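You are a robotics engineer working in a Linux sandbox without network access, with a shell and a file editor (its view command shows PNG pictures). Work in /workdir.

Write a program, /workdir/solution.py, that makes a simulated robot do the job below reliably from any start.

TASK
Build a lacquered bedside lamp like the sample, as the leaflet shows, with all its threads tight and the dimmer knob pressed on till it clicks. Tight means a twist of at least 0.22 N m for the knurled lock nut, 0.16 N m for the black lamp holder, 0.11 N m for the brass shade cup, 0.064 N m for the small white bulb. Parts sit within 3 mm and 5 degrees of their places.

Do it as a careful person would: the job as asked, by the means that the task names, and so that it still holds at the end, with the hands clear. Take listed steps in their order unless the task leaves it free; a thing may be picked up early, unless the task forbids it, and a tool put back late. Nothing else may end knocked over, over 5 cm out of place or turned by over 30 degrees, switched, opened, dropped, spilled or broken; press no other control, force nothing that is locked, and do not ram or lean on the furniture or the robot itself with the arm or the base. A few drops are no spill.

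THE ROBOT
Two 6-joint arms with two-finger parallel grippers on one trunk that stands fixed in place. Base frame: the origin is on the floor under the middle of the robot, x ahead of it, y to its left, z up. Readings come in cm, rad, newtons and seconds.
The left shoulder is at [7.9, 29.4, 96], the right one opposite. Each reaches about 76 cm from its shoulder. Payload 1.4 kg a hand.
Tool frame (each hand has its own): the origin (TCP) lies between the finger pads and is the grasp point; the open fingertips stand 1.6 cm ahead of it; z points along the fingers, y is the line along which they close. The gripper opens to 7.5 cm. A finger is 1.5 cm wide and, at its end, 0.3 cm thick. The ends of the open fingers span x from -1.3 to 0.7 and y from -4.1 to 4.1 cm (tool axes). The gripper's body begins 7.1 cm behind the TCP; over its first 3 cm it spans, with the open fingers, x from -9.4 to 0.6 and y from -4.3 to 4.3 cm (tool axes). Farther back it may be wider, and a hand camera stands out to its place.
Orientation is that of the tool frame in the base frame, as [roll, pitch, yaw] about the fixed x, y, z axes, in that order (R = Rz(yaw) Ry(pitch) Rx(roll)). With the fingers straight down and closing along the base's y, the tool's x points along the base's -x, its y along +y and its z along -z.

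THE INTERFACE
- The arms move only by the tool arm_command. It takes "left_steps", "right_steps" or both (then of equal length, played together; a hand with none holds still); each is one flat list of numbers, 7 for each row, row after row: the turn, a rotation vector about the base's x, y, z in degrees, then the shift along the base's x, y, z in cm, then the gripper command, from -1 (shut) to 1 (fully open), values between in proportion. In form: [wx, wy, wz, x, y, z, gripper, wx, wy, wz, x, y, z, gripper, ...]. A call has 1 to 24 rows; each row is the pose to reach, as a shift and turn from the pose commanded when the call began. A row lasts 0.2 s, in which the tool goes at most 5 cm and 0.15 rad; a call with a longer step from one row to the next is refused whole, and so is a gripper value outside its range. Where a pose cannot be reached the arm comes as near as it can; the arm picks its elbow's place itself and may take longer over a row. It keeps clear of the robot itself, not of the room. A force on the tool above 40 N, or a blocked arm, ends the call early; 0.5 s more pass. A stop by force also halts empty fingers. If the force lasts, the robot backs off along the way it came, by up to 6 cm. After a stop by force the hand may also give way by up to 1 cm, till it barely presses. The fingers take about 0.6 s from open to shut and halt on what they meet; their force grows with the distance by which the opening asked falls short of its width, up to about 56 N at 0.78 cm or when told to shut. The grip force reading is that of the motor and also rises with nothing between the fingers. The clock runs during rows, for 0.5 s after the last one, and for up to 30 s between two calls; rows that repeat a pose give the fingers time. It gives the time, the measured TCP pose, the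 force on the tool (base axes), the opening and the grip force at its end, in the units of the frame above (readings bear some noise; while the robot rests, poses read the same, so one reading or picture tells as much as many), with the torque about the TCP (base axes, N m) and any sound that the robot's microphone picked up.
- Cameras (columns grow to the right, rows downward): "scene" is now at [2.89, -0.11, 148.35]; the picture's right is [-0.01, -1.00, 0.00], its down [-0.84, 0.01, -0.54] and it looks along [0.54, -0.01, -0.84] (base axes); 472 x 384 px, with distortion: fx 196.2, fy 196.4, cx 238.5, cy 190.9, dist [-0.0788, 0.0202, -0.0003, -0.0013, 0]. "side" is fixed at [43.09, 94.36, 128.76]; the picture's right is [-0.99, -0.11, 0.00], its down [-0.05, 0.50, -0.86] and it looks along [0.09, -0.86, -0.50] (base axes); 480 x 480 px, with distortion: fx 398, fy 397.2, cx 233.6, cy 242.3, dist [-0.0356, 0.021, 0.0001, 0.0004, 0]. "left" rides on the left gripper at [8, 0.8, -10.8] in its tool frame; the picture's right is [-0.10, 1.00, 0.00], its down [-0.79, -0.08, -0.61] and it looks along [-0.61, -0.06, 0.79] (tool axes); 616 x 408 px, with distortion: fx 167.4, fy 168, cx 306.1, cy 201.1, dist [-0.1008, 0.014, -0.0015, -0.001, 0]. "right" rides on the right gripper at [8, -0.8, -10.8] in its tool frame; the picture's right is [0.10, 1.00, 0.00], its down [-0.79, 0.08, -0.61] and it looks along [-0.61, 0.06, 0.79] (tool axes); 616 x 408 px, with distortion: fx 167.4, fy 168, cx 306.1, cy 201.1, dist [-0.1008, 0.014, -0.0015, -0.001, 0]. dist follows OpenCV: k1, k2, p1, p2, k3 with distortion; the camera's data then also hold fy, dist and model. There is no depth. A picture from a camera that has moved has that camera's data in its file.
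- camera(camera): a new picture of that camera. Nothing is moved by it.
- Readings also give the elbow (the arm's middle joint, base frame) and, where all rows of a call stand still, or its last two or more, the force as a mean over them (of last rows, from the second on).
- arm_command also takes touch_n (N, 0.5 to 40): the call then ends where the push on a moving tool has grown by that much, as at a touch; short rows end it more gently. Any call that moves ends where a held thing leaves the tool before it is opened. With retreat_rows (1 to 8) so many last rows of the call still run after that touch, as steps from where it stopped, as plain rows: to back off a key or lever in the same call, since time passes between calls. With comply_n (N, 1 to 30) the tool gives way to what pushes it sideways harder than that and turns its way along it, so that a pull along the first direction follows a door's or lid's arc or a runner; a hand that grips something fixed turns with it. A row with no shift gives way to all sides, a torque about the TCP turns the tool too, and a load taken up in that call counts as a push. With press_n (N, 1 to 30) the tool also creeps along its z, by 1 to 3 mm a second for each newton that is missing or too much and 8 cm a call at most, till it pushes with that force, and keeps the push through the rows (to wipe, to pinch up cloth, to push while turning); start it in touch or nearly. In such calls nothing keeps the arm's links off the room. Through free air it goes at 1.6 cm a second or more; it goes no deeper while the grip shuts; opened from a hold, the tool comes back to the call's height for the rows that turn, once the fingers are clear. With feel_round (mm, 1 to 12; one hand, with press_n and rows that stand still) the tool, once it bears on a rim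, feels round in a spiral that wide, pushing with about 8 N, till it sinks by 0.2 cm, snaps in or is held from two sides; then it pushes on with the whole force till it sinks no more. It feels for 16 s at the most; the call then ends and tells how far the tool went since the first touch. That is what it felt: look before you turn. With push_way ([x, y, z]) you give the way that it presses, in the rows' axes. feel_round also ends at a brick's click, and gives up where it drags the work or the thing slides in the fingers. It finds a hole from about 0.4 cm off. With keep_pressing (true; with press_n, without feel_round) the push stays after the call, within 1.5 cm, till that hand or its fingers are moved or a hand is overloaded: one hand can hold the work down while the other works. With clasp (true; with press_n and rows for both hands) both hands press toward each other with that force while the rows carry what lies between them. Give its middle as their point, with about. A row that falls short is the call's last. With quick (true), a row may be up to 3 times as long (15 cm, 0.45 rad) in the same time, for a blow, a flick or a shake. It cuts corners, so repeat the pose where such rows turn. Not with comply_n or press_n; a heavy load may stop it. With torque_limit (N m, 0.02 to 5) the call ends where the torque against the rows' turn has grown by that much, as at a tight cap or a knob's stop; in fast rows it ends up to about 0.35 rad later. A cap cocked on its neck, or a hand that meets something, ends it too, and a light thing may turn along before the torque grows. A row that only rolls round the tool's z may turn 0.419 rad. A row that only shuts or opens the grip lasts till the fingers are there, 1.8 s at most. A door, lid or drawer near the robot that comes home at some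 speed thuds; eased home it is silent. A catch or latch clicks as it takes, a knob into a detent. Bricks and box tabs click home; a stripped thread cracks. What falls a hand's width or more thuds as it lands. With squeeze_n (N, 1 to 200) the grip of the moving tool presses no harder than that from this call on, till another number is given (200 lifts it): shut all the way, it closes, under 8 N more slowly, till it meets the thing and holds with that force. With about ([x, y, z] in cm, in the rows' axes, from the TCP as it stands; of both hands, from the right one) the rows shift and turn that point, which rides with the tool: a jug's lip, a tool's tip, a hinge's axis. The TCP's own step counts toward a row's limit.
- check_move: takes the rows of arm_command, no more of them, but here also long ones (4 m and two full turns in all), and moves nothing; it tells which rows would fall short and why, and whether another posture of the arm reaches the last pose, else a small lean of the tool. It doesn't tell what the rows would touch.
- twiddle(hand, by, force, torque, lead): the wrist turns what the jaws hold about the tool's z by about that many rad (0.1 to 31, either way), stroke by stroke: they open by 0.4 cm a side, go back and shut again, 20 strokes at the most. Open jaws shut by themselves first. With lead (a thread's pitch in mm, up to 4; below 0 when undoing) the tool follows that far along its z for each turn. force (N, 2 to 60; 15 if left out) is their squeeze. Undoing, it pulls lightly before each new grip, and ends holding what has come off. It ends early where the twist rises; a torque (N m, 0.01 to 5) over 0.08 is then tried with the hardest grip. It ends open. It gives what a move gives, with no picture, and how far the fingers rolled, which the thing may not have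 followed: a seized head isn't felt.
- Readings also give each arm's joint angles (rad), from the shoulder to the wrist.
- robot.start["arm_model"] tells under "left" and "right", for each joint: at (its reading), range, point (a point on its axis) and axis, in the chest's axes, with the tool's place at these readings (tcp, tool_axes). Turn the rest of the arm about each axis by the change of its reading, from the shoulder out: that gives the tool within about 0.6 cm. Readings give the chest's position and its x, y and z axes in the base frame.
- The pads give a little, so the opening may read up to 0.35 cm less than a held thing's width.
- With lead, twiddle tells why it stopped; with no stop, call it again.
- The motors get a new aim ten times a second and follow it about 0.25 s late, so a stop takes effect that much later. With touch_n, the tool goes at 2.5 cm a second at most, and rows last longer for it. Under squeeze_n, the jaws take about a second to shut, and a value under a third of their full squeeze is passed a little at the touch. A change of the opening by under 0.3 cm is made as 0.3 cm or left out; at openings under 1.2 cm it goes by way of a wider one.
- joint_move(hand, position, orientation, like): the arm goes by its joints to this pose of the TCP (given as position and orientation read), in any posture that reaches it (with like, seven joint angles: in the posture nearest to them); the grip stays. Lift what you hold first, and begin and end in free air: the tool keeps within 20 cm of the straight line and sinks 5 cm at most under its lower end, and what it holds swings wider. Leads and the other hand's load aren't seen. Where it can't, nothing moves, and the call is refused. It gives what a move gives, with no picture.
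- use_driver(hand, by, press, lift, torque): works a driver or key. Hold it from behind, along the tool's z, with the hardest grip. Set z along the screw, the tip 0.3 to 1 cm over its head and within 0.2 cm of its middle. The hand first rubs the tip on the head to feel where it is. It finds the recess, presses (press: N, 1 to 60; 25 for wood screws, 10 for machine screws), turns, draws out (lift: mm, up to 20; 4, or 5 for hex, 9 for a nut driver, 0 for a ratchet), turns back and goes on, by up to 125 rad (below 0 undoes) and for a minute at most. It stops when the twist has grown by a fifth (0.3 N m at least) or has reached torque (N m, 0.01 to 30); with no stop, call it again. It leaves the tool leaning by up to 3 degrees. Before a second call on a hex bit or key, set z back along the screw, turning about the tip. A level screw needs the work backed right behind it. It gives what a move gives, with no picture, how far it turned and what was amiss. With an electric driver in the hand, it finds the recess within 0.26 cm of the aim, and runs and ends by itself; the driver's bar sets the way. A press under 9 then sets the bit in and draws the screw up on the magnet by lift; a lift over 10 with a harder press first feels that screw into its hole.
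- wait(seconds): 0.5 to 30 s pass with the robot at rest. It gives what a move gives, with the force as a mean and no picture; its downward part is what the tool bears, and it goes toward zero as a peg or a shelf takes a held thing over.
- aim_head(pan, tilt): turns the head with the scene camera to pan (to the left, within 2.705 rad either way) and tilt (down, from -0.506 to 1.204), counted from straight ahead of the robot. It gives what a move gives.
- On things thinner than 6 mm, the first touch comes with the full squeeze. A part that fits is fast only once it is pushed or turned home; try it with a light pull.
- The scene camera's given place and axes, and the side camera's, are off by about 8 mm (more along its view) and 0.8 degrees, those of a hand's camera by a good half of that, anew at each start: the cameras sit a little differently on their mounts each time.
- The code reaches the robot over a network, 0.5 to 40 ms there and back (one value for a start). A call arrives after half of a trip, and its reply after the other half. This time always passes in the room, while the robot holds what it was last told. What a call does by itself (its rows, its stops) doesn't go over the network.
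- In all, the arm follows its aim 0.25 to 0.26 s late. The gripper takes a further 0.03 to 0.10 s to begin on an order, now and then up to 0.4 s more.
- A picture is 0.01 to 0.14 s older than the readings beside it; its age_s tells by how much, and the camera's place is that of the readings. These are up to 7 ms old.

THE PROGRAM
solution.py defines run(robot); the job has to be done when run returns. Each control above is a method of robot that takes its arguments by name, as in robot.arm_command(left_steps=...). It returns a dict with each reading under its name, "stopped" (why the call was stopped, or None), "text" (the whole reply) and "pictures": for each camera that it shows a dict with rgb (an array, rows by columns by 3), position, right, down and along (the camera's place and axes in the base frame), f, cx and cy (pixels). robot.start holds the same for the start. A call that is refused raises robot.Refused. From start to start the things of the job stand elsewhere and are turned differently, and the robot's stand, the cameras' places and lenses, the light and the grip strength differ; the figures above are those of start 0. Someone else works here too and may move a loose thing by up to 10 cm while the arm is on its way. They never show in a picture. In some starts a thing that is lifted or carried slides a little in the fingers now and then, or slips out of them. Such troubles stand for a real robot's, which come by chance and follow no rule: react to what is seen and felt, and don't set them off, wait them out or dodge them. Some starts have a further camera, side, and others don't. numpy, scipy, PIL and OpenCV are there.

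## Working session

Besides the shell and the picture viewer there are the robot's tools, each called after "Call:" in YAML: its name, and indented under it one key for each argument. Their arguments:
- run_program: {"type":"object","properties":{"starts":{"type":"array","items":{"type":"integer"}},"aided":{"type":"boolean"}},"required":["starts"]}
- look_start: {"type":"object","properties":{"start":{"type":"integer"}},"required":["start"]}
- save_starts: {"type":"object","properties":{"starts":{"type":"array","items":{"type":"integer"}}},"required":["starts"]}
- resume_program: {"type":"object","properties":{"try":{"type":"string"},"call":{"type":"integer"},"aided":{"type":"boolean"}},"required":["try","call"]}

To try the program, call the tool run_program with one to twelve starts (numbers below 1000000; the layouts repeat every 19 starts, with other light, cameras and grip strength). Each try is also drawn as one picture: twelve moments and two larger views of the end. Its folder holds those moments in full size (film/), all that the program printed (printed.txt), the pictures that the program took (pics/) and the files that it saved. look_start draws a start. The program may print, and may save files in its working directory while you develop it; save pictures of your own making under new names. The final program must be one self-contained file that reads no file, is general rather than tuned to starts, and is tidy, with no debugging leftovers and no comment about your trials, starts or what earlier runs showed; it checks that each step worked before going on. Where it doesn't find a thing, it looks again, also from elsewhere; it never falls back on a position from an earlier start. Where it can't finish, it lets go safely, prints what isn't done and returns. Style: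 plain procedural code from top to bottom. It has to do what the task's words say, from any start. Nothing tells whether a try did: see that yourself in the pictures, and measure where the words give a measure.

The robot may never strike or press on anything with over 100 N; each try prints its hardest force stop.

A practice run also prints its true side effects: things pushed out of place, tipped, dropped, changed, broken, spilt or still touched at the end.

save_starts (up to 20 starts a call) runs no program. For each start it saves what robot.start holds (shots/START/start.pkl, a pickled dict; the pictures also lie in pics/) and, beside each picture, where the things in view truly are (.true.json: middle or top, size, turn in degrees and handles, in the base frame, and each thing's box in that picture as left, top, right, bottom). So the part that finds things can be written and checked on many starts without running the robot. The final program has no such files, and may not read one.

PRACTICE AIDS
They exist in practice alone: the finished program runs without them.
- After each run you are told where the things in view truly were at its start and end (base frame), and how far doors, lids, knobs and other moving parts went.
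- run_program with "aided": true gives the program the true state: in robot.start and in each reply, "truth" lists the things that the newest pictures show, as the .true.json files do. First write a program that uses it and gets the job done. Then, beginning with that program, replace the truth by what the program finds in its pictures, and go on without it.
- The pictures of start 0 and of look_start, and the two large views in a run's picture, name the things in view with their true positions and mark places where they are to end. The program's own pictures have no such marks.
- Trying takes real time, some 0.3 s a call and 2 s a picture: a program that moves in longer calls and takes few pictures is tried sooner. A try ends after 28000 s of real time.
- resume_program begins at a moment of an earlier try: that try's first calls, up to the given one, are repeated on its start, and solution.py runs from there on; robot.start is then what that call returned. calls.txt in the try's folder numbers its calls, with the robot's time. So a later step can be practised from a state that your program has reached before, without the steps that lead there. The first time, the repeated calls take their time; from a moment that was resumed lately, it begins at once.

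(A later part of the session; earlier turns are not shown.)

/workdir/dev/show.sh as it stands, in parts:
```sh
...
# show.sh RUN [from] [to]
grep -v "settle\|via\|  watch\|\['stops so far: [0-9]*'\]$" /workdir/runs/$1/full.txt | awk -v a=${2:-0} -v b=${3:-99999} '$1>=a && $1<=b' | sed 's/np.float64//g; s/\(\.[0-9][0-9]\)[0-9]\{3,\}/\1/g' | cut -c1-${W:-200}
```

Call:
run_program:
  starts: [224,243,262,281,209,210,211,213,215,217,221,227]

```text
start 224: the program ran to its end; ended at 1376 s after 721 calls; force stops 0; side effects: none; picture: runs/036_start224/film.png
truly, at the start (base frame, cm): red cone middle [52.8, 31.4, 74.9], turned -42.0 degrees; yellow disc middle [49.7, 46.8, 74.4], turned 98.0 degrees; green bead middle [64.3, 23.1, 74.9], turned 163.0 degrees; brass spacer middle [43.7, 5.0, 74.4], turned -73.0 degrees; black vase middle [40.8, 25.3, 75.6], turned 140.0 degrees; brass spacer middle [64.9, 32.6, 74.4], turned -33.0 degrees; red bead middle [42.0, 35.3, 74.9], turned 154.0 degrees; yellow disc middle [39.3, 57.3, 74.4], turned 102.0 degrees; blue bead middle [57.1, 41.2, 74.9], turned -135.0 degrees; green neck middle [36.3, 17.9, 74.7], turned -85.0 degrees; amber lamp shade middle [69.9, 11.2, 77.9], turned -61.0 degrees; black shade crown middle [53.2, 21.5, 75.0], turned 180.0 degrees; knurled lock nut middle [55.3, -16.7, 74.4], turned -59.0 degrees; black lamp holder middle [44.4, 14.3, 75.7], turned -19.0 degrees; brass shade cup middle [38.9, -34.3, 74.7], turned -32.0 degrees; small white bulb middle [47.5, -0.6, 75.3], turned 119.0 degrees
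truly, at the end (base frame, cm): red cone middle [52.8, 31.4, 74.9], turned -42.0 degrees; yellow disc middle [49.7, 46.8, 74.4], turned 98.0 degrees; green bead middle [64.3, 23.1, 74.9], turned 163.0 degrees; brass spacer middle [43.7, 5.0, 74.4], turned -73.0 degrees; black vase middle [40.8, 25.3, 75.6], turned 140.0 degrees; brass spacer middle [64.9, 32.6, 74.4], turned -33.0 degrees; red bead middle [42.0, 35.3, 74.9], turned 154.0 degrees; yellow disc middle [39.3, 57.3, 74.4], turned 102.0 degrees; blue bead middle [57.1, 41.2, 74.9], turned -135.0 degrees; green neck middle [36.3, 17.9, 74.7], turned -85.0 degrees; amber lamp shade middle [53.2, 4.6, 98.3], turned -72.0 degrees; black shade crown middle [53.2, 4.5, 102.5], turned 138.0 degrees; knurled lock nut middle [55.3, -16.7, 74.4], turned -59.0 degrees; black lamp holder middle [53.1, 4.6, 94.5], turned -79.0 degrees; brass shade cup middle [53.1, 4.6, 94.7], turned -22.0 degrees; small white bulb middle [46.1, -2.3, 75.3], turned 121.0 degrees
missing []
   tight holder 11 1101 57 6 [ 0.04 -0.01  0.03  0.03  0.03 -0.    0.11  0.14  0.2   0.27  0.29  0.34]  
   tight cup 12 1104 60 15 [ 0.06 -0.    0.01  0.04  0.03  0.07  0.11  0.11  0.15  0.16  0.18  0.2   0.23  0.21  0.31  0.33]  
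  width 2.17
bulb trouble the fingers did not shut on the bulb
  rake knob 16 right 58 12.0 5.21 [69.97  2.47 74.95]
  fallen knob 16 0.72 (array([70.  ,  2.46, 74.  ]), array([0., 0., 1.]))
Trouble with the knob: no hand gets a good hold of the knob
Trouble with the knob: the knob is not where it was
  fallen knob 16 0.73 (array([ 44.59, -32.56,  74.  ]), array([0., 0., 1.]))
end 1375.8 real 1436

start 243: the program ran to its end; ended at 1161 s after 637 calls; force stops 0; side effects: none; picture: runs/036_start243/film.png
truly, at the start (base frame, cm): red cone middle [52.8, 31.4, 74.9], turned -42.0 degrees; yellow disc middle [49.7, 46.8, 74.4], turned 98.0 degrees; green bead middle [64.3, 23.1, 74.9], turned 163.0 degrees; brass spacer middle [43.7, 5.0, 74.4], turned -73.0 degrees; black vase middle [40.8, 25.3, 75.6], turned 140.0 degrees; brass spacer middle [64.9, 32.6, 74.4], turned -33.0 degrees; red bead middle [42.0, 35.3, 74.9], turned 154.0 degrees; yellow disc middle [39.3, 57.3, 74.4], turned 102.0 degrees; blue bead middle [57.1, 41.2, 74.9], turned -135.0 degrees; green neck middle [36.3, 17.9, 74.7], turned -85.0 degrees; amber lamp shade middle [69.9, 11.2, 77.9], turned -61.0 degrees; black shade crown middle [53.2, 21.5, 75.0], turned 180.0 degrees; knurled lock nut middle [55.3, -16.7, 74.4], turned -59.0 degrees; black lamp holder middle [44.4, 14.3, 75.7], turned -19.0 degrees; brass shade cup middle [38.9, -34.3, 74.7], turned -32.0 degrees; small white bulb middle [47.5, -0.6, 75.3], turned 119.0 degrees
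truly, at the end (base frame, cm): red cone middle [52.8, 31.4, 74.9], turned -42.0 degrees; yellow disc middle [49.7, 46.8, 74.4], turned 98.0 degrees; green bead middle [64.3, 23.1, 74.9], turned 163.0 degrees; brass spacer middle [43.7, 5.0, 74.4], turned -73.0 degrees; black vase middle [40.8, 25.3, 75.6], turned 140.0 degrees; brass spacer middle [64.9, 32.6, 74.4], turned -33.0 degrees; red bead middle [42.0, 35.3, 74.9], turned 154.0 degrees; yellow disc middle [39.3, 57.3, 74.4], turned 102.0 degrees; blue bead middle [57.1, 41.2, 74.9], turned -135.0 degrees; green neck middle [36.3, 17.9, 74.7], turned -85.0 degrees; amber lamp shade middle [53.9, 9.0, 98.3], turned -43.0 degrees; black shade crown middle [53.9, 9.0, 102.5], turned 166.0 degrees; knurled lock nut middle [55.3, -16.7, 74.4], turned -59.0 degrees; black lamp holder middle [53.9, 8.9, 94.5], turned -31.0 degrees; brass shade cup middle [53.9, 8.9, 94.7], turned 27.0 degrees; small white bulb middle [53.9, 8.9, 98.4], turned 167.0 degrees
missing []
   tight holder 11 1083 39 6 [-0.01  0.03  0.04  0.09  0.17  0.19  0.25  0.29  0.31]  
   tight cup 12 1212 24 9 [0.12 0.13 0.13 0.18 0.18 0.24 0.3 ]  
STUCK
  rake knob 16 right 56 0.0 1.19 [70.16  2.46 74.95]
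  fallen knob 16 0.75 (array([70.37,  2.51, 74.  ]), array([0., 0., 1.]))
end 1160.8 real 1270

start 262: the program ran to its end; ended at 1189 s after 648 calls; force stops 0; side effects: none; picture: runs/036_start262/film.png
truly, at the start (base frame, cm): red cone middle [52.8, 31.4, 74.9], turned -42.0 degrees; yellow disc middle [49.7, 46.8, 74.4], turned 98.0 degrees; green bead middle [64.3, 23.1, 74.9], turned 163.0 degrees; brass spacer middle [43.7, 5.0, 74.4], turned -73.0 degrees; black vase middle [40.8, 25.3, 75.6], turned 140.0 degrees; brass spacer middle [64.9, 32.6, 74.4], turned -33.0 degrees; red bead middle [42.0, 35.3, 74.9], turned 154.0 degrees; yellow disc middle [39.3, 57.3, 74.4], turned 102.0 degrees; blue bead middle [57.1, 41.2, 74.9], turned -135.0 degrees; green neck middle [36.3, 17.9, 74.7], turned -85.0 degrees; amber lamp shade middle [69.9, 11.2, 77.9], turned -61.0 degrees; black shade crown middle [53.2, 21.5, 75.0], turned 180.0 degrees; knurled lock nut middle [55.3, -16.7, 74.4], turned -59.0 degrees; black lamp holder middle [44.4, 14.3, 75.7], turned -19.0 degrees; brass shade cup middle [38.9, -34.3, 74.7], turned -32.0 degrees; small white bulb middle [47.5, -0.6, 75.3], turned 119.0 degrees
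truly, at the end (base frame, cm): red cone middle [52.8, 31.4, 74.9], turned -42.0 degrees; yellow disc middle [49.7, 46.8, 74.4], turned 98.0 degrees; green bead middle [64.3, 23.1, 74.9], turned 163.0 degrees; brass spacer middle [43.7, 5.0, 74.4], turned -73.0 degrees; black vase middle [40.8, 25.3, 75.6], turned 140.0 degrees; brass spacer middle [64.9, 32.6, 74.4], turned -33.0 degrees; red bead middle [42.0, 35.3, 74.9], turned 154.0 degrees; yellow disc middle [39.3, 57.3, 74.4], turned 102.0 degrees; blue bead middle [57.1, 41.2, 74.9], turned -135.0 degrees; green neck middle [36.3, 17.9, 74.7], turned -85.0 degrees; amber lamp shade middle [52.0, 6.7, 98.3], turned -62.0 degrees; black shade crown middle [51.9, 6.7, 102.5], turned 139.0 degrees; knurled lock nut middle [55.3, -16.7, 74.4], turned -59.0 degrees; black lamp holder middle [52.1, 6.7, 94.5], turned -61.0 degrees; brass shade cup middle [52.1, 6.7, 94.7], turned 4.0 degrees; small white bulb middle [52.1, 6.7, 98.4], turned 158.0 degrees
missing []
   tight holder 11 1107 63 6 [ 0.05  0.05  0.05 -0.02  0.03  0.04  0.03  0.16  0.2   0.21  0.23  0.31  0.29]  
   tight cup 12 1116 72 18 [-0.01  0.01  0.02  0.03  0.04  0.06 -0.01  0.04  0.13  0.1   0.17  0.17  0.21  0.2   0.23  0.19  0.27]  
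  rake knob 16 right 56 0.0 1.29 [70.    2.35 74.95]
  fallen knob 16 0.76 (array([70.12,  2.35, 74.  ]), array([0., 0., 1.]))
end 1189.1 real 1334

start 281: the program ran to its end; ended at 1173 s after 641 calls; force stops 0; side effects: none; picture: runs/036_start281/film.png
truly, at the start (base frame, cm): red cone middle [52.8, 31.4, 74.9], turned -42.0 degrees; yellow disc middle [49.7, 46.8, 74.4], turned 98.0 degrees; green bead middle [64.3, 23.1, 74.9], turned 163.0 degrees; brass spacer middle [43.7, 5.0, 74.4], turned -73.0 degrees; black vase middle [40.8, 25.3, 75.6], turned 140.0 degrees; brass spacer middle [64.9, 32.6, 74.4], turned -33.0 degrees; red bead middle [42.0, 35.3, 74.9], turned 154.0 degrees; yellow disc middle [39.3, 57.3, 74.4], turned 102.0 degrees; blue bead middle [57.1, 41.2, 74.9], turned -135.0 degrees; green neck middle [36.3, 17.9, 74.7], turned -85.0 degrees; amber lamp shade middle [69.9, 11.2, 77.9], turned -61.0 degrees; black shade crown middle [53.2, 21.5, 75.0], turned 180.0 degrees; knurled lock nut middle [55.3, -16.7, 74.4], turned -59.0 degrees; black lamp holder middle [44.4, 14.3, 75.7], turned -19.0 degrees; brass shade cup middle [38.9, -34.3, 74.7], turned -32.0 degrees; small white bulb middle [47.5, -0.6, 75.3], turned 119.0 degrees
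truly, at the end (base frame, cm): red cone middle [52.8, 31.4, 74.9], turned -42.0 degrees; yellow disc middle [49.7, 46.8, 74.4], turned 98.0 degrees; green bead middle [64.3, 23.1, 74.9], turned 163.0 degrees; brass spacer middle [43.7, 5.0, 74.4], turned -73.0 degrees; black vase middle [47.0, 22.7, 75.6], turned 141.0 degrees; brass spacer middle [64.9, 32.6, 74.4], turned -33.0 degrees; red bead middle [42.0, 35.3, 74.9], turned 154.0 degrees; yellow disc middle [39.3, 57.3, 74.4], turned 102.0 degrees; blue bead middle [57.1, 41.2, 74.9], turned -135.0 degrees; green neck middle [36.3, 17.9, 74.7], turned -85.0 degrees; amber lamp shade middle [52.4, 7.4, 98.3], turned -58.0 degrees; black shade crown middle [52.4, 7.4, 102.5], turned 140.0 degrees; knurled lock nut middle [55.3, -16.7, 74.4], turned -59.0 degrees; black lamp holder middle [52.4, 7.3, 94.5], turned -55.0 degrees; brass shade cup middle [52.4, 7.3, 94.7], turned 4.0 degrees; small white bulb middle [52.4, 7.3, 98.4], turned 174.0 degrees
missing []
   tight holder 11 1104 60 3 [0.04 0.04 0.06 0.05 0.01 0.03 0.04 0.1  0.15 0.16 0.26 0.21 0.28 0.29]  
   tight cup 12 1116 72 12 [ 0.01  0.04 -0.03  0.01  0.02  0.01  0.05  0.07  0.12  0.15  0.17  0.16  0.22  0.22  0.23  0.3   0.31]  
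STUCK
  rake knob 16 right 58 0.0 4.68 [70.59  3.07 74.95]
  gone vase 4 0.04
  fallen knob 16 0.68 (array([70.69,  3.05, 74.  ]), array([0., 0., 1.]))
  fallen vase 4 0.62 (array([47.62, 22.63, 74.  ]), array([0., 0., 1.]))
end 1172.9 real 1315

start 209: the program ran to its end; ended at 1333 s after 759 calls; force stops 0; side effects: none; picture: runs/036_start209/film.png
truly, at the start (base frame, cm): red cone middle [37.6, 9.6, 74.9], turned 43.0 degrees; yellow disc middle [44.5, 44.5, 74.4], turned -46.0 degrees; green bead middle [68.5, 36.2, 74.9], turned -47.0 degrees; brass spacer middle [56.9, 34.2, 74.4], turned 66.0 degrees; black vase middle [54.0, 25.7, 75.6], turned -28.0 degrees; brass spacer middle [52.7, 41.0, 74.4], turned 56.0 degrees; red bead middle [44.0, 21.2, 74.9], turned -10.0 degrees; yellow disc middle [40.2, 31.5, 74.4], turned -21.0 degrees; blue bead middle [66.5, 44.6, 74.9], turned -105.0 degrees; green neck middle [68.5, 10.5, 74.7], turned 16.0 degrees; amber lamp shade middle [55.9, -27.6, 77.9], turned -107.0 degrees; black shade crown middle [59.2, -13.8, 75.0], turned 63.0 degrees; knurled lock nut middle [43.4, -3.7, 74.4], turned 81.0 degrees; black lamp holder middle [52.7, -37.5, 75.7], turned 28.0 degrees; brass shade cup middle [67.4, -3.2, 74.7], turned -7.0 degrees; small white bulb middle [44.3, -37.1, 75.3], turned -118.0 degrees
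truly, at the end (base frame, cm): red cone middle [37.6, 9.6, 74.9], turned 43.0 degrees; yellow disc middle [44.5, 44.5, 74.4], turned -46.0 degrees; green bead middle [68.5, 36.2, 74.9], turned -47.0 degrees; brass spacer middle [56.9, 34.2, 74.4], turned 66.0 degrees; black vase middle [54.0, 25.7, 75.6], turned -28.0 degrees; brass spacer middle [52.7, 41.0, 74.4], turned 56.0 degrees; red bead middle [44.0, 21.2, 74.9], turned -10.0 degrees; yellow disc middle [40.2, 31.5, 74.4], turned -21.0 degrees; blue bead middle [66.5, 44.6, 74.9], turned -105.0 degrees; green neck middle [64.1, 12.0, 74.7], turned 16.0 degrees; amber lamp shade middle [55.6, 0.4, 98.3], turned -77.0 degrees; black shade crown middle [55.7, 0.5, 102.5], turned 77.0 degrees; knurled lock nut middle [43.4, -3.7, 74.4], turned 81.0 degrees; black lamp holder middle [55.7, 0.3, 94.5], turned 25.0 degrees; brass shade cup middle [55.7, 0.3, 94.7], turned -3.0 degrees; small white bulb middle [55.7, 0.3, 98.4], turned -174.0 degrees
missing []
  rake cup 12 right 46 0.0 0.02 [67.59 -3.92 74.8 ]
  fallen cup 12 0.72 (array([63.74, -5.72, 74.  ]), array([0., 0., 1.]))
  rake neck 9 left 46 0.0 0.02 [68.72  9.89 74.4 ]
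  fallen neck 9 0.55 (array([64.26, 11.46, 74.  ]), array([0., 0., 1.]))
   tight holder 11 1107 63 9 [0.05 0.02 0.06 0.04 0.06 0.05 0.05 0.03 0.07 0.06 0.15 0.14 0.19 0.21 0.29 0.26 0.3  0.31]  
   tight cup 12 1164 48 12 [0.06 0.07 0.05 0.07 0.11 0.13 0.14 0.17 0.15 0.2  0.2  0.2  0.31 0.32]  
STUCK
  MOVED shade 14 0.27 0.4 [-0.14 -0.09 -0.5 ] [0.05 0.03 1.  ]
end 1333.2 real 1443

start 210: the program ran to its end; ended at 1335 s after 759 calls; force stops 0; side effects: none; picture: runs/036_start210/film.png
truly, at the start (base frame, cm): red cone middle [60.2, 29.3, 74.9], turned -102.0 degrees; yellow disc middle [40.3, 17.1, 74.4], turned -115.0 degrees; green bead middle [50.3, 37.8, 74.9], turned 98.0 degrees; brass spacer middle [53.0, 47.3, 74.4], turned -73.0 degrees; black vase middle [70.7, -0.1, 75.6], turned -12.0 degrees; brass spacer middle [67.1, 20.6, 74.4], turned 26.0 degrees; red bead middle [47.7, 11.1, 74.9], turned 171.0 degrees; yellow disc middle [64.3, 40.4, 74.4], turned 124.0 degrees; blue bead middle [47.9, 19.5, 74.9], turned 123.0 degrees; green neck middle [35.8, -18.5, 74.7], turned -61.0 degrees; amber lamp shade middle [46.1, -20.9, 77.9], turned 27.0 degrees; black shade crown middle [54.8, -17.2, 75.0], turned 103.0 degrees; knurled lock nut middle [47.9, -10.7, 74.4], turned 151.0 degrees; black lamp holder middle [64.0, -11.3, 75.7], turned -92.0 degrees; brass shade cup middle [51.4, -47.8, 74.7], turned 65.0 degrees; small white bulb middle [52.5, -37.0, 75.3], turned -117.0 degrees
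truly, at the end (base frame, cm): red cone middle [60.2, 29.3, 74.9], turned -102.0 degrees; yellow disc middle [40.3, 17.1, 74.4], turned -115.0 degrees; green bead middle [50.3, 37.8, 74.9], turned 98.0 degrees; brass spacer middle [53.0, 47.3, 74.4], turned -73.0 degrees; black vase middle [70.7, -0.1, 75.6], turned -12.0 degrees; brass spacer middle [67.1, 20.6, 74.4], turned 26.0 degrees; red bead middle [47.7, 11.1, 74.9], turned 171.0 degrees; yellow disc middle [60.9, 39.8, 74.4], turned 124.0 degrees; blue bead middle [47.9, 19.5, 74.9], turned 123.0 degrees; green neck middle [35.8, -18.5, 74.7], turned -61.0 degrees; amber lamp shade middle [55.1, -1.1, 98.3], turned 45.0 degrees; black shade crown middle [55.2, -1.1, 102.5], turned 119.0 degrees; knurled lock nut middle [47.9, -10.7, 74.4], turned 151.0 degrees; black lamp holder middle [55.1, -1.1, 94.5], turned -79.0 degrees; brass shade cup middle [55.1, -1.1, 94.7], turned 110.0 degrees; small white bulb middle [55.1, -1.1, 98.4], turned 97.0 degrees
missing []
  rake disc 1 left 44 0.0 0.02 [63.62 41.08 74.42]
  fallen disc 1 0.71 (array([60.23, 40.42, 74.  ]), array([0., 0., 1.]))
  rake cup 12 right 44 0.0 0.02 [ 51.41 -47.39  74.8 ]
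  fallen cup 12 0.63 (array([ 48.56, -46.28,  74.  ]), array([0., 0., 1.]))
   tight holder 11 1077 33 12 [-0.01  0.11  0.1   0.13  0.22  0.26  0.27  0.33  0.3 ]  
   tight cup 12 1218 30 6 [ 0.15  0.17  0.08  0.02 -0.04  0.15  0.16  0.15  0.42  0.35]  
STUCK
end 1335.4 real 1466

start 211: the program ran to its end; ended at 1132 s after 619 calls; force stops 0; side effects: none; picture: runs/036_start211/film.png
truly, at the start (base frame, cm): red cone middle [34.8, 1.8, 74.9], turned 88.0 degrees; yellow disc middle [34.5, 37.1, 74.4], turned 24.0 degrees; green bead middle [35.6, 17.1, 74.9], turned 88.0 degrees; brass spacer middle [41.8, 34.4, 74.4], turned -40.0 degrees; black vase middle [45.2, 26.0, 75.6], turned 72.0 degrees; brass spacer middle [61.7, 15.9, 74.4], turned -135.0 degrees; red bead middle [61.1, 9.6, 74.9], turned 167.0 degrees; yellow disc middle [41.7, 45.7, 74.4], turned -113.0 degrees; blue bead middle [53.1, 24.0, 74.9], turned 150.0 degrees; green neck middle [45.0, -45.2, 74.7], turned -171.0 degrees; amber lamp shade middle [53.7, -29.9, 77.9], turned -12.0 degrees; black shade crown middle [35.7, -15.4, 75.0], turned 176.0 degrees; knurled lock nut middle [37.8, -5.1, 74.4], turned -130.0 degrees; black lamp holder middle [48.6, 14.0, 75.7], turned 2.0 degrees; brass shade cup middle [51.1, -17.4, 74.7], turned 172.0 degrees; small white bulb middle [35.9, -24.9, 75.3], turned 99.0 degrees
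truly, at the end (base frame, cm): red cone middle [32.2, 4.2, 74.9], turned 88.0 degrees; yellow disc middle [34.5, 37.1, 74.4], turned 24.0 degrees; green bead middle [35.6, 17.1, 74.9], turned 88.0 degrees; brass spacer middle [41.8, 34.4, 74.4], turned -40.0 degrees; black vase middle [45.2, 26.0, 75.6], turned 72.0 degrees; brass spacer middle [61.7, 15.9, 74.4], turned -135.0 degrees; red bead middle [61.1, 9.6, 74.9], turned 167.0 degrees; yellow disc middle [41.7, 45.7, 74.4], turned -113.0 degrees; blue bead middle [53.1, 24.0, 74.9], turned 150.0 degrees; green neck middle [45.0, -45.2, 74.7], turned -171.0 degrees; amber lamp shade middle [49.9, -0.9, 98.3], turned 20.0 degrees; black shade crown middle [49.9, -0.9, 102.5], turned 175.0 degrees; knurled lock nut middle [37.8, -5.1, 74.4], turned -130.0 degrees; black lamp holder middle [49.9, -1.0, 94.5], turned -24.0 degrees; brass shade cup middle [49.9, -1.0, 94.7], turned 175.0 degrees; small white bulb middle [49.9, -1.0, 98.4], turned -173.0 degrees
missing []
  rake cup 12 left 46 0.0 0.02 [ 51.26 -17.71  74.8 ]
  fallen cup 12 0.66 (array([ 49.23, -15.46,  74.  ]), array([0., 0., 1.]))
  rake cone 0 left 44 0.0 0.02 [35.11  1.56 74.35]
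  fallen cone 0 0.79 (array([32.49,  4.06, 74.  ]), array([0., 0., 1.]))
   tight holder 11 1092 48 9 [ 0.02 -0.   -0.01  0.01  0.12  0.09  0.18  0.25  0.25  0.32  0.31]  
   tight cup 12 1230 42 9 [0.06 0.11 0.11 0.11 0.15 0.18 0.15 0.22 0.21 0.26 0.11 0.39 0.6 ]  
STUCK
end 1132.0 real 1259

start 213: the program ran to its end; ended at 1325 s after 727 calls; force stops 0; side effects: none; picture: runs/036_start213/film.png
truly, at the start (base frame, cm): red cone middle [56.4, 43.4, 74.9], turned -123.0 degrees; yellow disc middle [38.4, 33.9, 74.4], turned 96.0 degrees; green bead middle [47.8, 32.3, 74.9], turned -130.0 degrees; brass spacer middle [39.0, 15.0, 74.4], turned 155.0 degrees; black vase middle [54.8, 23.6, 75.6], turned 36.0 degrees; brass spacer middle [39.8, 23.2, 74.4], turned -20.0 degrees; red bead middle [40.7, 6.9, 74.9], turned 60.0 degrees; yellow disc middle [55.6, 11.8, 74.4], turned 164.0 degrees; blue bead middle [40.7, 44.1, 74.9], turned 57.0 degrees; green neck middle [69.4, 2.8, 74.7], turned 43.0 degrees; amber lamp shade middle [65.8, -23.7, 77.9], turned 68.0 degrees; black shade crown middle [39.9, -9.8, 75.0], turned 66.0 degrees; knurled lock nut middle [56.7, -31.7, 74.4], turned -175.0 degrees; black lamp holder middle [68.5, -16.0, 75.7], turned -114.0 degrees; brass shade cup middle [39.8, -21.3, 74.7], turned -115.0 degrees; small white bulb middle [49.8, -45.4, 75.3], turned -27.0 degrees
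truly, at the end (base frame, cm): red cone middle [56.4, 43.4, 74.9], turned -123.0 degrees; yellow disc middle [38.4, 33.9, 74.4], turned 96.0 degrees; green bead middle [47.8, 32.3, 74.9], turned -130.0 degrees; brass spacer middle [39.0, 15.0, 74.4], turned 155.0 degrees; black vase middle [54.8, 23.6, 75.6], turned 36.0 degrees; brass spacer middle [39.8, 23.2, 74.4], turned -20.0 degrees; red bead middle [40.7, 6.9, 74.9], turned 60.0 degrees; yellow disc middle [55.6, 11.8, 74.4], turned 164.0 degrees; blue bead middle [40.7, 44.1, 74.9], turned 57.0 degrees; green neck middle [65.5, 5.0, 74.7], turned 43.0 degrees; amber lamp shade middle [55.3, -4.2, 98.3], turned 89.0 degrees; black shade crown middle [55.4, -4.2, 102.5], turned 63.0 degrees; knurled lock nut middle [56.7, -31.7, 74.4], turned -175.0 degrees; black lamp holder middle [55.3, -4.2, 94.5], turned -108.0 degrees; brass shade cup middle [55.3, -4.2, 94.7], turned -115.0 degrees; small white bulb middle [55.3, -4.2, 98.4], turned 132.0 degrees
missing []
  rake knob 16 right 44 0.0 0.02 [ 59.04 -17.54  74.95]
  fallen knob 16 0.73 (array([ 58.38, -17.67,  74.  ]), array([0., 0., 1.]))
  rake neck 9 left 54 -12.0 0.48 [69.15  3.05 74.4 ]
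  fallen neck 9 0.58 (array([65.24,  5.33, 74.  ]), array([0., 0., 1.]))
   tight holder 11 1098 54 6 [-0.01  0.01  0.06  0.04  0.01  0.06  0.08  0.1   0.13  0.19  0.21  0.27  0.29  0.32]  
   tight cup 12 1167 51 12 [-0.02 -0.    0.02  0.07  0.09  0.12  0.13  0.16  0.19  0.21  0.22  0.31  0.34]  
end 1325.4 real 1408

start 215: the program ran to its end; ended at 1309 s after 763 calls; force stops 0; side effects: ll shade is still touched; picture: runs/036_start215/film.png
truly, at the start (base frame, cm): red cone middle [29.6, 8.8, 74.9], turned -36.0 degrees; yellow disc middle [28.3, 29.1, 74.4], turned -65.0 degrees; green bead middle [50.2, 17.5, 74.9], turned -133.0 degrees; brass spacer middle [29.8, 49.8, 74.4], turned 106.0 degrees; black vase middle [41.8, 18.0, 75.6], turned 150.0 degrees; brass spacer middle [47.8, 29.9, 74.4], turned 29.0 degrees; red bead middle [38.6, 34.4, 74.9], turned 18.0 degrees; yellow disc middle [32.5, 21.4, 74.4], turned 94.0 degrees; blue bead middle [54.6, 33.9, 74.9], turned -41.0 degrees; green neck middle [41.5, -10.7, 74.7], turned -98.0 degrees; amber lamp shade middle [30.9, -14.1, 77.9], turned 2.0 degrees; black shade crown middle [60.8, 3.6, 75.0], turned -81.0 degrees; knurled lock nut middle [61.4, -21.0, 74.4], turned 103.0 degrees; black lamp holder middle [28.4, -1.4, 75.7], turned -32.0 degrees; brass shade cup middle [50.4, -28.6, 74.7], turned 99.0 degrees; small white bulb middle [55.6, -8.1, 75.3], turned -126.0 degrees
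truly, at the end (base frame, cm): red cone middle [29.6, 8.8, 74.9], turned -36.0 degrees; yellow disc middle [28.3, 29.1, 74.4], turned -65.0 degrees; green bead middle [50.2, 17.5, 74.9], turned -133.0 degrees; brass spacer middle [24.1, 52.9, 74.4], turned 109.0 degrees; black vase middle [41.8, 18.0, 75.6], turned 150.0 degrees; brass spacer middle [47.8, 29.9, 74.4], turned 29.0 degrees; red bead middle [38.6, 34.4, 74.9], turned 18.0 degrees; yellow disc middle [32.5, 21.4, 74.4], turned 94.0 degrees; blue bead middle [54.6, 33.9, 74.9], turned -41.0 degrees; green neck middle [41.5, -10.7, 74.7], turned -98.0 degrees; amber lamp shade middle [44.4, -0.5, 100.9], turned -104.0 degrees; black shade crown middle [60.8, 3.6, 75.0], turned -81.0 degrees; knurled lock nut middle [58.1, -21.8, 74.4], turned 103.0 degrees; black lamp holder middle [42.4, 3.0, 94.5], turned -42.0 degrees; brass shade cup middle [42.4, 3.0, 94.7], turned 128.0 degrees; small white bulb middle [42.4, 3.0, 98.4], turned 177.0 degrees
missing []
  rake spacer 3 left 44 36.0 0.92 [28.9  50.09 74.4 ]
rake trouble the spacer is not where it was
  fallen spacer 3 0.79 (array([23.29, 53.31, 74.  ]), array([0., 0., 1.]))
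  rake nut 10 right 44 0.0 0.02 [ 60.16 -21.21  74.43]
  fallen nut 10 0.74 (array([ 56.91, -21.89,  74.  ]), array([0., 0., 1.]))
   tight holder 11 1110 66 9 [ 0.01  0.01 -0.02  0.02 -0.03 -0.03  0.06  0.11  0.15  0.17  0.2   0.26  0.26  0.31  0.29]  
   tight cup 12 1230 42 6 [0.04 0.02 0.07 0.14 0.1  0.14 0.18 0.17 0.18 0.28 0.32]  
Trouble with the shade: the right arm cannot reach along its way
Trouble with the shade: the right arm cannot reach along its way
Trouble with the shade: the right arm cannot reach along its way
Trouble with the shade: the right arm cannot reach along its way
Trouble with the shade: the right arm cannot reach along its way
Trouble with the shade: the right arm cannot reach along its way
Trouble with the shade: the right arm cannot reach along its way
Trouble with the shade: the right arm cannot reach along its way
the shade could not be put on
end 1308.8 real 1472

start 217: the program ran to its end; ended at 1291 s after 714 calls; force stops 0; side effects: none; picture: runs/036_start217/film.png
truly, at the start (base frame, cm): red cone middle [56.8, 44.1, 74.9], turned 167.0 degrees; yellow disc middle [33.2, 11.8, 74.4], turned -131.0 degrees; green bead middle [47.7, -9.1, 74.9], turned -179.0 degrees; brass spacer middle [33.0, 33.0, 74.4], turned 149.0 degrees; black vase middle [40.5, 30.8, 75.6], turned 148.0 degrees; brass spacer middle [36.1, 42.0, 74.4], turned 100.0 degrees; red bead middle [59.4, 29.5, 74.9], turned 71.0 degrees; yellow disc middle [41.9, 20.6, 74.4], turned -123.0 degrees; blue bead middle [45.9, 49.5, 74.9], turned 102.0 degrees; green neck middle [31.7, -3.7, 74.7], turned -60.0 degrees; amber lamp shade middle [54.7, -27.7, 77.9], turned -143.0 degrees; black shade crown middle [58.4, 13.3,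 75.0], turned 10.0 degrees; knurled lock nut middle [36.4, -39.9, 74.4], turned -102.0 degrees; black lamp holder middle [43.2, -29.6, 75.7], turned -109.0 degrees; brass shade cup middle [31.0, -11.8, 74.7], turned -84.0 degrees; small white bulb middle [29.7, -21.1, 75.3], turned -83.0 degrees
truly, at the end (base frame, cm): red cone middle [56.8, 44.1, 74.9], turned 167.0 degrees; yellow disc middle [33.2, 11.8, 74.4], turned -131.0 degrees; green bead middle [47.7, -9.1, 74.9], turned -179.0 degrees; brass spacer middle [33.0, 33.0, 74.4], turned 149.0 degrees; black vase middle [40.5, 30.8, 75.6], turned 148.0 degrees; brass spacer middle [36.1, 42.0, 74.4], turned 100.0 degrees; red bead middle [59.7, 29.5, 74.9], turned 68.0 degrees; yellow disc middle [39.4, 16.6, 74.4], turned -124.0 degrees; blue bead middle [45.9, 49.5, 74.9], turned 102.0 degrees; green neck middle [31.7, -3.7, 74.7], turned -60.0 degrees; amber lamp shade middle [45.8, 1.6, 98.3], turned -107.0 degrees; black shade crown middle [45.8, 1.5, 102.5], turned -8.0 degrees; knurled lock nut middle [36.4, -39.9, 74.4], turned -102.0 degrees; black lamp holder middle [45.8, 1.6, 94.5], turned -95.0 degrees; brass shade cup middle [45.8, 1.6, 94.7], turned -126.0 degrees; small white bulb middle [45.8, 1.6, 98.4], turned 145.0 degrees
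missing []
  rake red bead 6 left 44 0.0 0.02 [58.2  29.98 74.9 ]
  fallen red bead 6 0.8 (array([58.47, 29.94, 74.  ]), array([0., 0., 1.]))
  rake disc 1 right 44 0.0 0.02 [40.68 20.95 74.42]
  fallen disc 1 0.71 (array([38.26, 17.03, 74.  ]), array([0., 0., 1.]))
   tight holder 11 1101 57 9 [-0.    0.01 -0.01  0.01  0.05  0.01  0.08  0.1   0.13  0.19  0.25  0.28  0.3   0.33]  
   tight cup 12 1284 24 12 [0.17 0.16 0.19 0.2  0.2  0.32 0.29]  
end 1290.5 real 1367

start 221: the program ran to its end; ended at 1236 s after 674 calls; force stops 0; side effects: none; picture: runs/036_start221/film.png
truly, at the start (base frame, cm): red cone middle [50.6, 35.2, 74.9], turned 171.0 degrees; yellow disc middle [43.1, 16.0, 74.4], turned -82.0 degrees; green bead middle [29.9, 40.7, 74.9], turned -47.0 degrees; brass spacer middle [44.1, 39.5, 74.4], turned 152.0 degrees; black vase middle [38.4, 30.0, 75.6], turned -60.0 degrees; brass spacer middle [63.5, 0.9, 74.4], turned 146.0 degrees; red bead middle [55.8, 22.2, 74.9], turned -21.0 degrees; yellow disc middle [35.9, 7.7, 74.4], turned -156.0 degrees; blue bead middle [30.3, 17.3, 74.9], turned 50.0 degrees; green neck middle [63.3, -29.7, 74.7], turned -30.0 degrees; amber lamp shade middle [54.5, -33.3, 77.9], turned -19.0 degrees; black shade crown middle [62.2, -7.6, 75.0], turned -96.0 degrees; knurled lock nut middle [44.3, -45.1, 74.4], turned 8.0 degrees; black lamp holder middle [53.9, 12.6, 75.7], turned -69.0 degrees; brass shade cup middle [28.6, -27.1, 74.7], turned -57.0 degrees; small white bulb middle [50.1, -16.3, 75.3], turned -24.0 degrees
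truly, at the end (base frame, cm): red cone middle [47.1, 34.8, 74.9], turned 171.0 degrees; yellow disc middle [43.1, 16.0, 74.4], turned -82.0 degrees; green bead middle [29.9, 40.7, 74.9], turned -47.0 degrees; brass spacer middle [44.1, 39.5, 74.4], turned 152.0 degrees; black vase middle [38.4, 30.0, 75.6], turned -60.0 degrees; brass spacer middle [63.5, 0.9, 74.4], turned 146.0 degrees; red bead middle [55.8, 22.2, 74.9], turned -21.0 degrees; yellow disc middle [35.9, 7.7, 74.4], turned -156.0 degrees; blue bead middle [30.3, 17.3, 74.9], turned 50.0 degrees; green neck middle [63.3, -29.7, 74.7], turned -30.0 degrees; amber lamp shade middle [49.1, -1.6, 98.3], turned 20.0 degrees; black shade crown middle [49.1, -1.5, 102.5], turned -84.0 degrees; knurled lock nut middle [43.4, -44.8, 74.4], turned 6.0 degrees; black lamp holder middle [49.0, -1.6, 94.5], turned -82.0 degrees; brass shade cup middle [49.0, -1.6, 94.7], turned -37.0 degrees; small white bulb middle [49.0, -1.6, 98.4], turned 171.0 degrees
missing []
  rake nut 10 right 44 0.0 0.02 [ 43.35 -45.13  74.43]
  fallen nut 10 0.66 (array([ 42.44, -44.77,  74.  ]), array([0., 0., 1.]))
  rake cone 0 left 44 0.0 0.02 [49.81 35.06 74.35]
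  fallen cone 0 0.79 (array([46.34, 34.67, 74.  ]), array([0., 0., 1.]))
   tight holder 11 1077 33 6 [0.02 0.12 0.15 0.19 0.19 0.21 0.27 0.29 0.33]  
   tight cup 12 1173 57 12 [ 0.02  0.03 -0.03  0.01  0.1   0.11  0.1   0.16  0.13  0.21  0.23  0.21  0.31  0.28]  
end 1236.2 real 1331

start 227: the program ran to its end; ended at 1480 s after 817 calls; force stops 0; side effects: none; picture: runs/036_start227/film.png
truly, at the start (base frame, cm): red cone middle [63.3, 24.9, 74.9], turned 87.0 degrees; yellow disc middle [35.0, 39.5, 74.4], turned -177.0 degrees; green bead middle [36.3, 30.4, 74.9], turned 78.0 degrees; brass spacer middle [41.4, 38.5, 74.4], turned -169.0 degrees; black vase middle [32.8, 49.4, 75.6], turned 10.0 degrees; brass spacer middle [54.9, 29.0, 74.4], turned 67.0 degrees; red bead middle [39.1, 17.8, 74.9], turned -98.0 degrees; yellow disc middle [64.2, 12.6, 74.4], turned -87.0 degrees; blue bead middle [47.3, 19.5, 74.9], turned 69.0 degrees; green neck middle [35.0, 10.7, 74.7], turned 80.0 degrees; amber lamp shade middle [45.1, -18.3, 77.9], turned 173.0 degrees; black shade crown middle [33.4, -10.1, 75.0], turned 68.0 degrees; knurled lock nut middle [38.8, 2.7, 74.4], turned -89.0 degrees; black lamp holder middle [54.4, -6.5, 75.7], turned 34.0 degrees; brass shade cup middle [45.9, -8.7, 74.7], turned -138.0 degrees; small white bulb middle [56.1, -29.8, 75.3], turned -65.0 degrees
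truly, at the end (base frame, cm): red cone middle [63.3, 24.9, 74.9], turned 87.0 degrees; yellow disc middle [35.0, 39.5, 74.4], turned -177.0 degrees; green bead middle [36.3, 30.4, 74.9], turned 78.0 degrees; brass spacer middle [40.6, 38.3, 74.4], turned -168.0 degrees; black vase middle [32.8, 49.4, 75.6], turned 10.0 degrees; brass spacer middle [54.9, 29.0, 74.4], turned 67.0 degrees; red bead middle [36.5, 13.9, 74.9], turned -101.0 degrees; yellow disc middle [64.2, 12.6, 74.4], turned -87.0 degrees; blue bead middle [47.3, 19.5, 74.9], turned 69.0 degrees; green neck middle [34.9, 10.4, 74.7], turned 79.0 degrees; amber lamp shade middle [48.1, 1.0, 98.3], turned -169.0 degrees; black shade crown middle [48.1, 1.0, 102.5], turned 55.0 degrees; knurled lock nut middle [38.8, 2.7, 74.4], turned -89.0 degrees; black lamp holder middle [48.1, 1.0, 94.5], turned -3.0 degrees; brass shade cup middle [48.1, 1.0, 94.7], turned -129.0 degrees; small white bulb middle [48.1, 1.0, 98.4], turned 174.0 degrees
missing []
  rake spacer 3 left 36 12.0 0.48 [40.53 39.12 74.4 ]
  fallen spacer 3 0.68 (array([39.8 , 38.88, 74.  ]), array([0., 0., 1.]))
  rake red bead 6 right 44 0.0 0.02 [38.29 18.32 74.9 ]
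  fallen red bead 6 0.69 (array([35.66, 14.44, 74.  ]), array([0., 0., 1.]))
   tight holder 11 1095 51 6 [ 0.08  0.06  0.04  0.04 -0.01  0.06  0.1   0.14  0.16  0.2   0.24  0.31  0.3 ]  
   tight cup 12 1176 60 9 [ 0.01  0.04  0.06 -0.02  0.01  0.07  0.07  0.06  0.09  0.13  0.13  0.12  0.2   0.22  0.3   0.31]  
  MOVED bulb 13 0.17 0.27 [-0.29 -0.25  0.14] [0.09 0.07 0.99]
STUCK
Trouble with the knob: the right arm finds no clear way
end 1480.3 real 1539
```

```bash
cd /workdir; awk '/pick shade/{p=1} p' runs/036_start215/full.txt | sed -E 's/np.float64//g' | cut -c1-200 | head -70; tail -5 runs/036_start215/calls.txt | cut -c1-200
```

```text
662   pick shade 14 right 52 48.0 6.7 1.2 [ 29.72 -14.05  74.  ] [-0. -0.  1.]
662     via [ 47.24  -9.79 109.18]
665     follow shade 14 0.45 0.44 [-0.   -0.    1.   -0.   -0.02  0.  ]
665   hover (0.67, 27) 0.44 0.25 [-0.05 -0.  ] 1.0
667     follow shade 14 0.46 0.46 [-0.   -0.    1.    0.01 -0.05  0.  ]
667   low (0.64, 32) [-0.03 -0.01]
667     settle [0.44 0.37 0.17] [  8.3    3.59  14.05 -10.9   13.05   7.96]
668     settle [-0.12  0.08 -0.19] [  4.88   0.92  -1.95 -10.01 -14.02  -0.44]
668     settle [-0.6  -0.03 -0.89] [  4.88   0.92  -1.95 -10.01 -14.02  -0.44]
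669     settle [-0.03  0.1   0.04] [ 0.76  8.32 -0.13  2.1   1.22  2.09]
671   gripped 5.05 25.5 [3.4  0.   3.49] [-0.79  0.   -0.61]
673   lifted (0.77, 15) 5.05 [ 0.03  0.01 -0.02  0.   -0.   -0.  ]
673     via [ 44.8   -2.08 108.81]
675     watch 10 15 3.17
680     follow shade 14 0.24 0.25 [ 0.03  0.    1.   -0.05 -0.   -0.02]
680     follow base 17 0.43 0.43 [-0.    0.    1.   -0.02  0.04 -0.  ]
680   over (0.2, 21) (0.5, 35) (0.44, 22) None [-0.01 -0.06 -0.04 -0.   -0.    0.  ] [41.31  2.94] 3.27 [-0.08  0.01]
680    absent [(0.29411764705882354), (0.4444444444444444)]
681     watch 10 15 3.08
684     follow shade 14 0.37 0.35 [ 0.02  0.    1.   -0.03 -0.   -0.03]
684     follow base 17 0.61 0.62 [ 0.   -0.    1.   -0.    0.02 -0.  ]
684   over (0.29, 21) (0.87, 35) (0.68, 22) None [-0.01 -0.06 -0.05 -0.   -0.    0.  ] [41.3   2.99] 4.01 [-0.08  0.03]
684    absent [(0.35714285714285715), (0.35294117647058826)]
685     watch 10 15 2.64
688     follow shade 14 0.33 0.32 [ 0.01  0.    1.   -0.04 -0.   -0.01]
688     follow base 17 0.61 0.62 [ 0.    0.    1.   -0.    0.01 -0.  ]
688   over (0.39, 20) (0.87, 35) (0.5, 22) None [-0.02 -0.07  0.    0.   -0.    0.  ] [41.31  2.99] 4.02 [-0.08  0.04]
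688    absent [(0.3076923076923077), (0.35294117647058826)]
689     watch 10 15 1.97
692     follow shade 14 0.35 0.35 [ 0.    0.    1.   -0.01 -0.   -0.  ]
692     follow base 17 0.6 0.6 [ 0.    0.    1.   -0.    0.02 -0.  ]
692   over (0.32, 21) (0.85, 35) (0.61, 22) None [-0.   -0.07  0.04 -0.   -0.    0.  ] [41.32  2.99] 4.03 [-0.07  0.05]
692    absent [(0.4166666666666667), (0.4117647058823529)]
693     watch 12 15 2.55
696     follow shade 14 0.32 0.32 [-0.01 -0.    1.    0.03  0.    0.01]
696     follow base 17 0.36 0.36 [-0.    0.    1.   -0.02  0.05 -0.  ]
696   over (0.35, 20) (0.36, 35) (0.5, 22) None [-0.06 -0.1   0.1  -0.   -0.    0.  ] [41.35  2.96] 2.91 [-0.05  0.04]
696    absent [(0.6153846153846154), (0.47058823529411764)]
697   sunk [-3.5   2.35 -0.85] 24.27 
698   sunk [-3.52  2.35 -0.86] 24.1 
698   sunk [-3.52  2.35 -0.86] 24.1 
699   sunk [-3.53  2.34 -0.84] 23.5 
699   sunk [-3.53  2.34 -0.84] 23.5 
700   pulled 1.61
701     watch 14 25 4.02
706     follow shade 14 0.3 0.3 [ 0.03  0.    1.   -0.1  -0.   -0.03]
706     follow base 17 0.47 0.46 [-0.    0.    1.   -0.03  0.04 -0.  ]
706   over (0.46, 13) (0.55, 34) (0.44, 21) None [-0.08 -0.14  0.11 -0.   -0.    0.  ] [41.34  2.94] 2.99 [-0.05  0.03]
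706    absent [(0.6363636363636364), (0.4375)]
707     watch 14 25 3.31
710     follow shade 14 0.28 0.29 [ 0.05  0.    1.   -0.07 -0.   -0.06]
710     follow base 17 0.47 0.47 [-0.    0.    1.   -0.01  0.04 -0.  ]
710   over (0.27, 12) (0.7, 34) (0.56, 22) None [-0.12 -0.19  0.12 -0.   -0.    0.  ] [41.34  2.95] 3.62 [-0.05  0.04]
710    absent [(0.6), (0.4117647058823529)]
711     watch 14 25 2.83
714     follow shade 14 0.24 0.28 [-0.06 -0.    1.    0.14  0.    0.09]
714     follow base 17 0.49 0.49 [ 0.    0.    1.   -0.01  0.03 -0.  ]
714   over (0.23, 11) (0.66, 34) (0.46, 22) None [-0.14 -0.23  0.13 -0.   -0.    0.  ] [41.35  2.95] 3.44 [-0.04  0.06]
714    absent [(0.7), (0.4117647058823529)]
715     watch 14 25 1.95
718     follow shade 14 0.2 0.22 [-0.07 -0.    1.    0.08  0.    0.09]
718     follow base 17 0.53 0.52 [-0.   -0.    1.   -0.01  0.   -0.  ]
718   over (0.22, 8) (0.75, 34) (0.27, 23) None [-0.13 -0.23  0.14 -0.   -0.    0.  ] [41.35  2.97] 3.72 [-0.04  0.07]
718    absent [(0.5454545454545454), (0.4117647058823529)]
719     watch 14 25 1.66
722     follow shade 14 0.2 0.19 [-0.   -0.    1.    0.01 -0.   -0.01]
722     follow base 17 0.5 0.5 [-0.   -0.    1.   -0.02  0.03 -0.  ]
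722   over (0.12, 8) (0.71, 34) (0.31, 23) None [-0.12 -0.23  0.1  -0.   -0.    0.  ] [41.33  2.96] 3.68 [-0.04  0.07]
722    absent [(0.5), (0.5294117647058824)]
723   sunk [-2.34  3.72 -0.98] 41.9 
759 1305.0 s arm_command
760 1305.9 s arm_command
761 1306.8 s arm_command
762 1307.8 s arm_command
763 1308.8 s arm_command
```

```bash
cd /workdir; grep -E "pick|rake|bears|raked|TROUBLE|width|placed|gripped|setting|MOVED|pin | over " runs/036_start224/full.txt | sed -E 's/np.float64//g' | cut -c1-200 | head -90
```

```text
29   pick holder 11 left 42 0.0 4.8 0.3 [44.55 13.82 74.  ] [-0.  0.  1.]
38   gripped 2.98 37.4 [0.98 0.   1.65] [-0.67  0.   -0.74]
47   over (0.61, 21) (0.77, 19) (0.36, 16) (0.9, 35) [-0.02  0.03  0.07  0.    0.   -0.  ] [55.14  9.43] 0.2 [ 0. -0.]
125    bears [0. 0. 0.] [1.2, -0.3, -0.2] 2.98 41.0
141   pick cup 12 right 52 -0.0 7.4 1.66 [ 38.67 -34.67  74.  ] [-0. -0.  1.]
149   gripped 5.75 36.7 [1.11 0.   1.57] [-0.79  0.   -0.62]
159   over (0.55, 27) (0.8, 33) (0.57, 29) None [-0.07  0.02  0.11 -0.    0.01  0.  ] [52.49  7.4 ] 0.18 [0.02 0.01]
174   over (0.57, 27) (0.8, 33) (0.55, 28) None [-0.08  0.04  0.18 -0.    0.01  0.  ] [52.51  7.41] 0.11 [0.02 0.01]
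197   over (0.61, 27) (0.79, 33) (0.54, 30) None [-0.03  0.01  0.06 -0.   -0.01  0.  ] [52.49  7.4 ] 0.31 [0.01 0.  ]
279    bears [0. 0. 0.] [1.4, 1.1, 0.1] 5.58 19.6
299   pick bulb 13 right 59 10.77 5.47 24.71 [45.26 -1.99 75.3 ] [0.96 0.28 0.  ]
311   width 2.17
343   pick shade 14 left 52 0.0 6.7 0.3 [70.07 10.46 74.  ] [-0.  0.  1.]
359   gripped 5.05 25.9 [3.21 0.   3.43] [-0.79  0.   -0.61]
369   over (0.49, 16) None (0.46, 17) (0.88, 32) [ 0.01 -0.05  0.05 -0.    0.01  0.  ] [53.23  4.06] 0.1 [ 0.01 -0.  ]
387   placed shade 14 [((0.5057508159354114), 23), ((0.4576321273824782), 25)] [(1.0), (1.0)] [-0.04 -0.09  0.03  0.01  0.01 -0.  ] [53.26  4.04] 
387   pick crown 15 left 48 24.0 7.3 0.6 [53.43 20.87 74.  ] [-0. -0.  1.]
397   gripped 5.67 36.9 [1.13 0.   1.68] [-0.75  0.   -0.66]
407   over (0.22, 16) None (0.38, 11) (0.86, 33) [-0.07 -0.    0.1   0.    0.   -0.  ] [53.23  4.08] 0.23 [ 0. -0.]
416   placed crown 15 [((0.45961505565384025), 21), ((0.2985289043183773), 20)] [(0.8076923076923077), (0.34615384615384615)] [-0.02 -0.05 -0.   -0.   -0.   -0.  ] [53.23  4.07] 
425   pin 0.41 4 122.39
425   rake knob 16 right 58 12.0 5.21 [69.97  2.47 74.95]
434   bears [ 0.13 -0.04 -0.16] 0.53 [1.1, 2.5, 2.7]
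435   raked [-3.89 -2.47 -1.11] 0.06 [9.0, 6.5, 1.0]
466   pick knob 16 right 58 12.0 3.7 9.35 [69.99  2.46 74.  ] [0. 0. 1.]
478   gripped 1.87 36.9 [1.42 0.   2.04] [-0.85  0.   -0.53]
480   setting knob 16 right lean 58.34 (array([ 45., -39.,  74.]), 56, -13.03) 0.39
487   pick knob 16 right 18 0.0 3.7 0.02 [ 44.87 -38.95  74.  ] [0. 0. 1.]
495   gripped 1.89 36.6 [0.63 0.   1.92] [-0.31  0.   -0.95]
497   setting knob 16 right lean 18.19 (array([ 45., -39.,  74.]), 18.19, -13.03) 0.1
504   pick knob 16 right 50 0.0 3.7 0.48 [ 45.12 -38.99  74.  ] [0. 0. 1.]
512   gripped 1.89 36.4 [1.03 0.   1.66] [-0.77  0.   -0.64]
514   setting knob 16 right lean 50.02 (array([ 45., -39.,  74.]), 50.02, -13.03) 0.1
522   pick knob 16 right -14 0.0 3.7 0.58 [ 44.91 -39.07  74.  ] [0. 0. 1.]
532   gripped 1.9 36.9 [-0.49  0.    1.92] [ 0.24  0.   -0.97]
534   setting knob 16 right lean -14.06 (array([ 45., -39.,  74.]), -14.06, -13.03) 0.1
542   pick knob 16 right 34 0.0 3.7 1.31 [ 44.96 -39.11  74.  ] [0. 0. 1.]
552   gripped 1.89 37.0 [0.96 0.   1.81] [-0.56  0.   -0.83]
554   setting knob 16 right lean 34.1 (array([ 45., -39.,  74.]), 34.1, -13.03) 0.1
561   pick knob 16 right 2 0.0 3.7 1.53 [ 44.97 -38.97  74.  ] [0. 0. 1.]
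569   gripped 1.89 36.4 [0.2  0.   2.04] [-0.03  0.   -1.  ]
571   setting knob 16 right lean 1.91 (array([ 45., -39.,  74.]), 1.91, -13.03) 0.1
578 TROUBLE knob 16 1097.4 no hand gets a good hold of the knob
618   pin 0.33 4 120.59
618   pick knob 16 right 22 -60.0 3.7 2.27 [ 45.15 -39.18  74.  ] [-0. -0.  1.]
621 TROUBLE knob 16 1187.2 the knob is not where it was
663   pin 0.25 4 119.32
663   pick knob 16 right 18 -0.0 3.7 0.25 [ 44.59 -32.56  74.  ] [ 0. -0.  1.]
671   gripped 1.88 36.1 [0.64 0.   1.93] [-0.31  0.   -0.95]
673   setting knob 16 right lean 18.15 (array([ 39., -12.,  74.]), 18.15, 28.59) 0.1
681   pick knob 16 left 50 0.0 3.7 0.02 [ 38.86 -12.1   74.  ] [0. 0. 1.]
691   gripped 1.87 36.3 [1.02 0.   1.61] [-0.77  0.   -0.64]
701   over (0.54, 8) (0.7, 31) (0.62, 9) (0.86, 28) [-0.   -0.01  0.01 -0.   -0.    0.  ] [53.22  4.02] 0.16 [-0.  0.]
```

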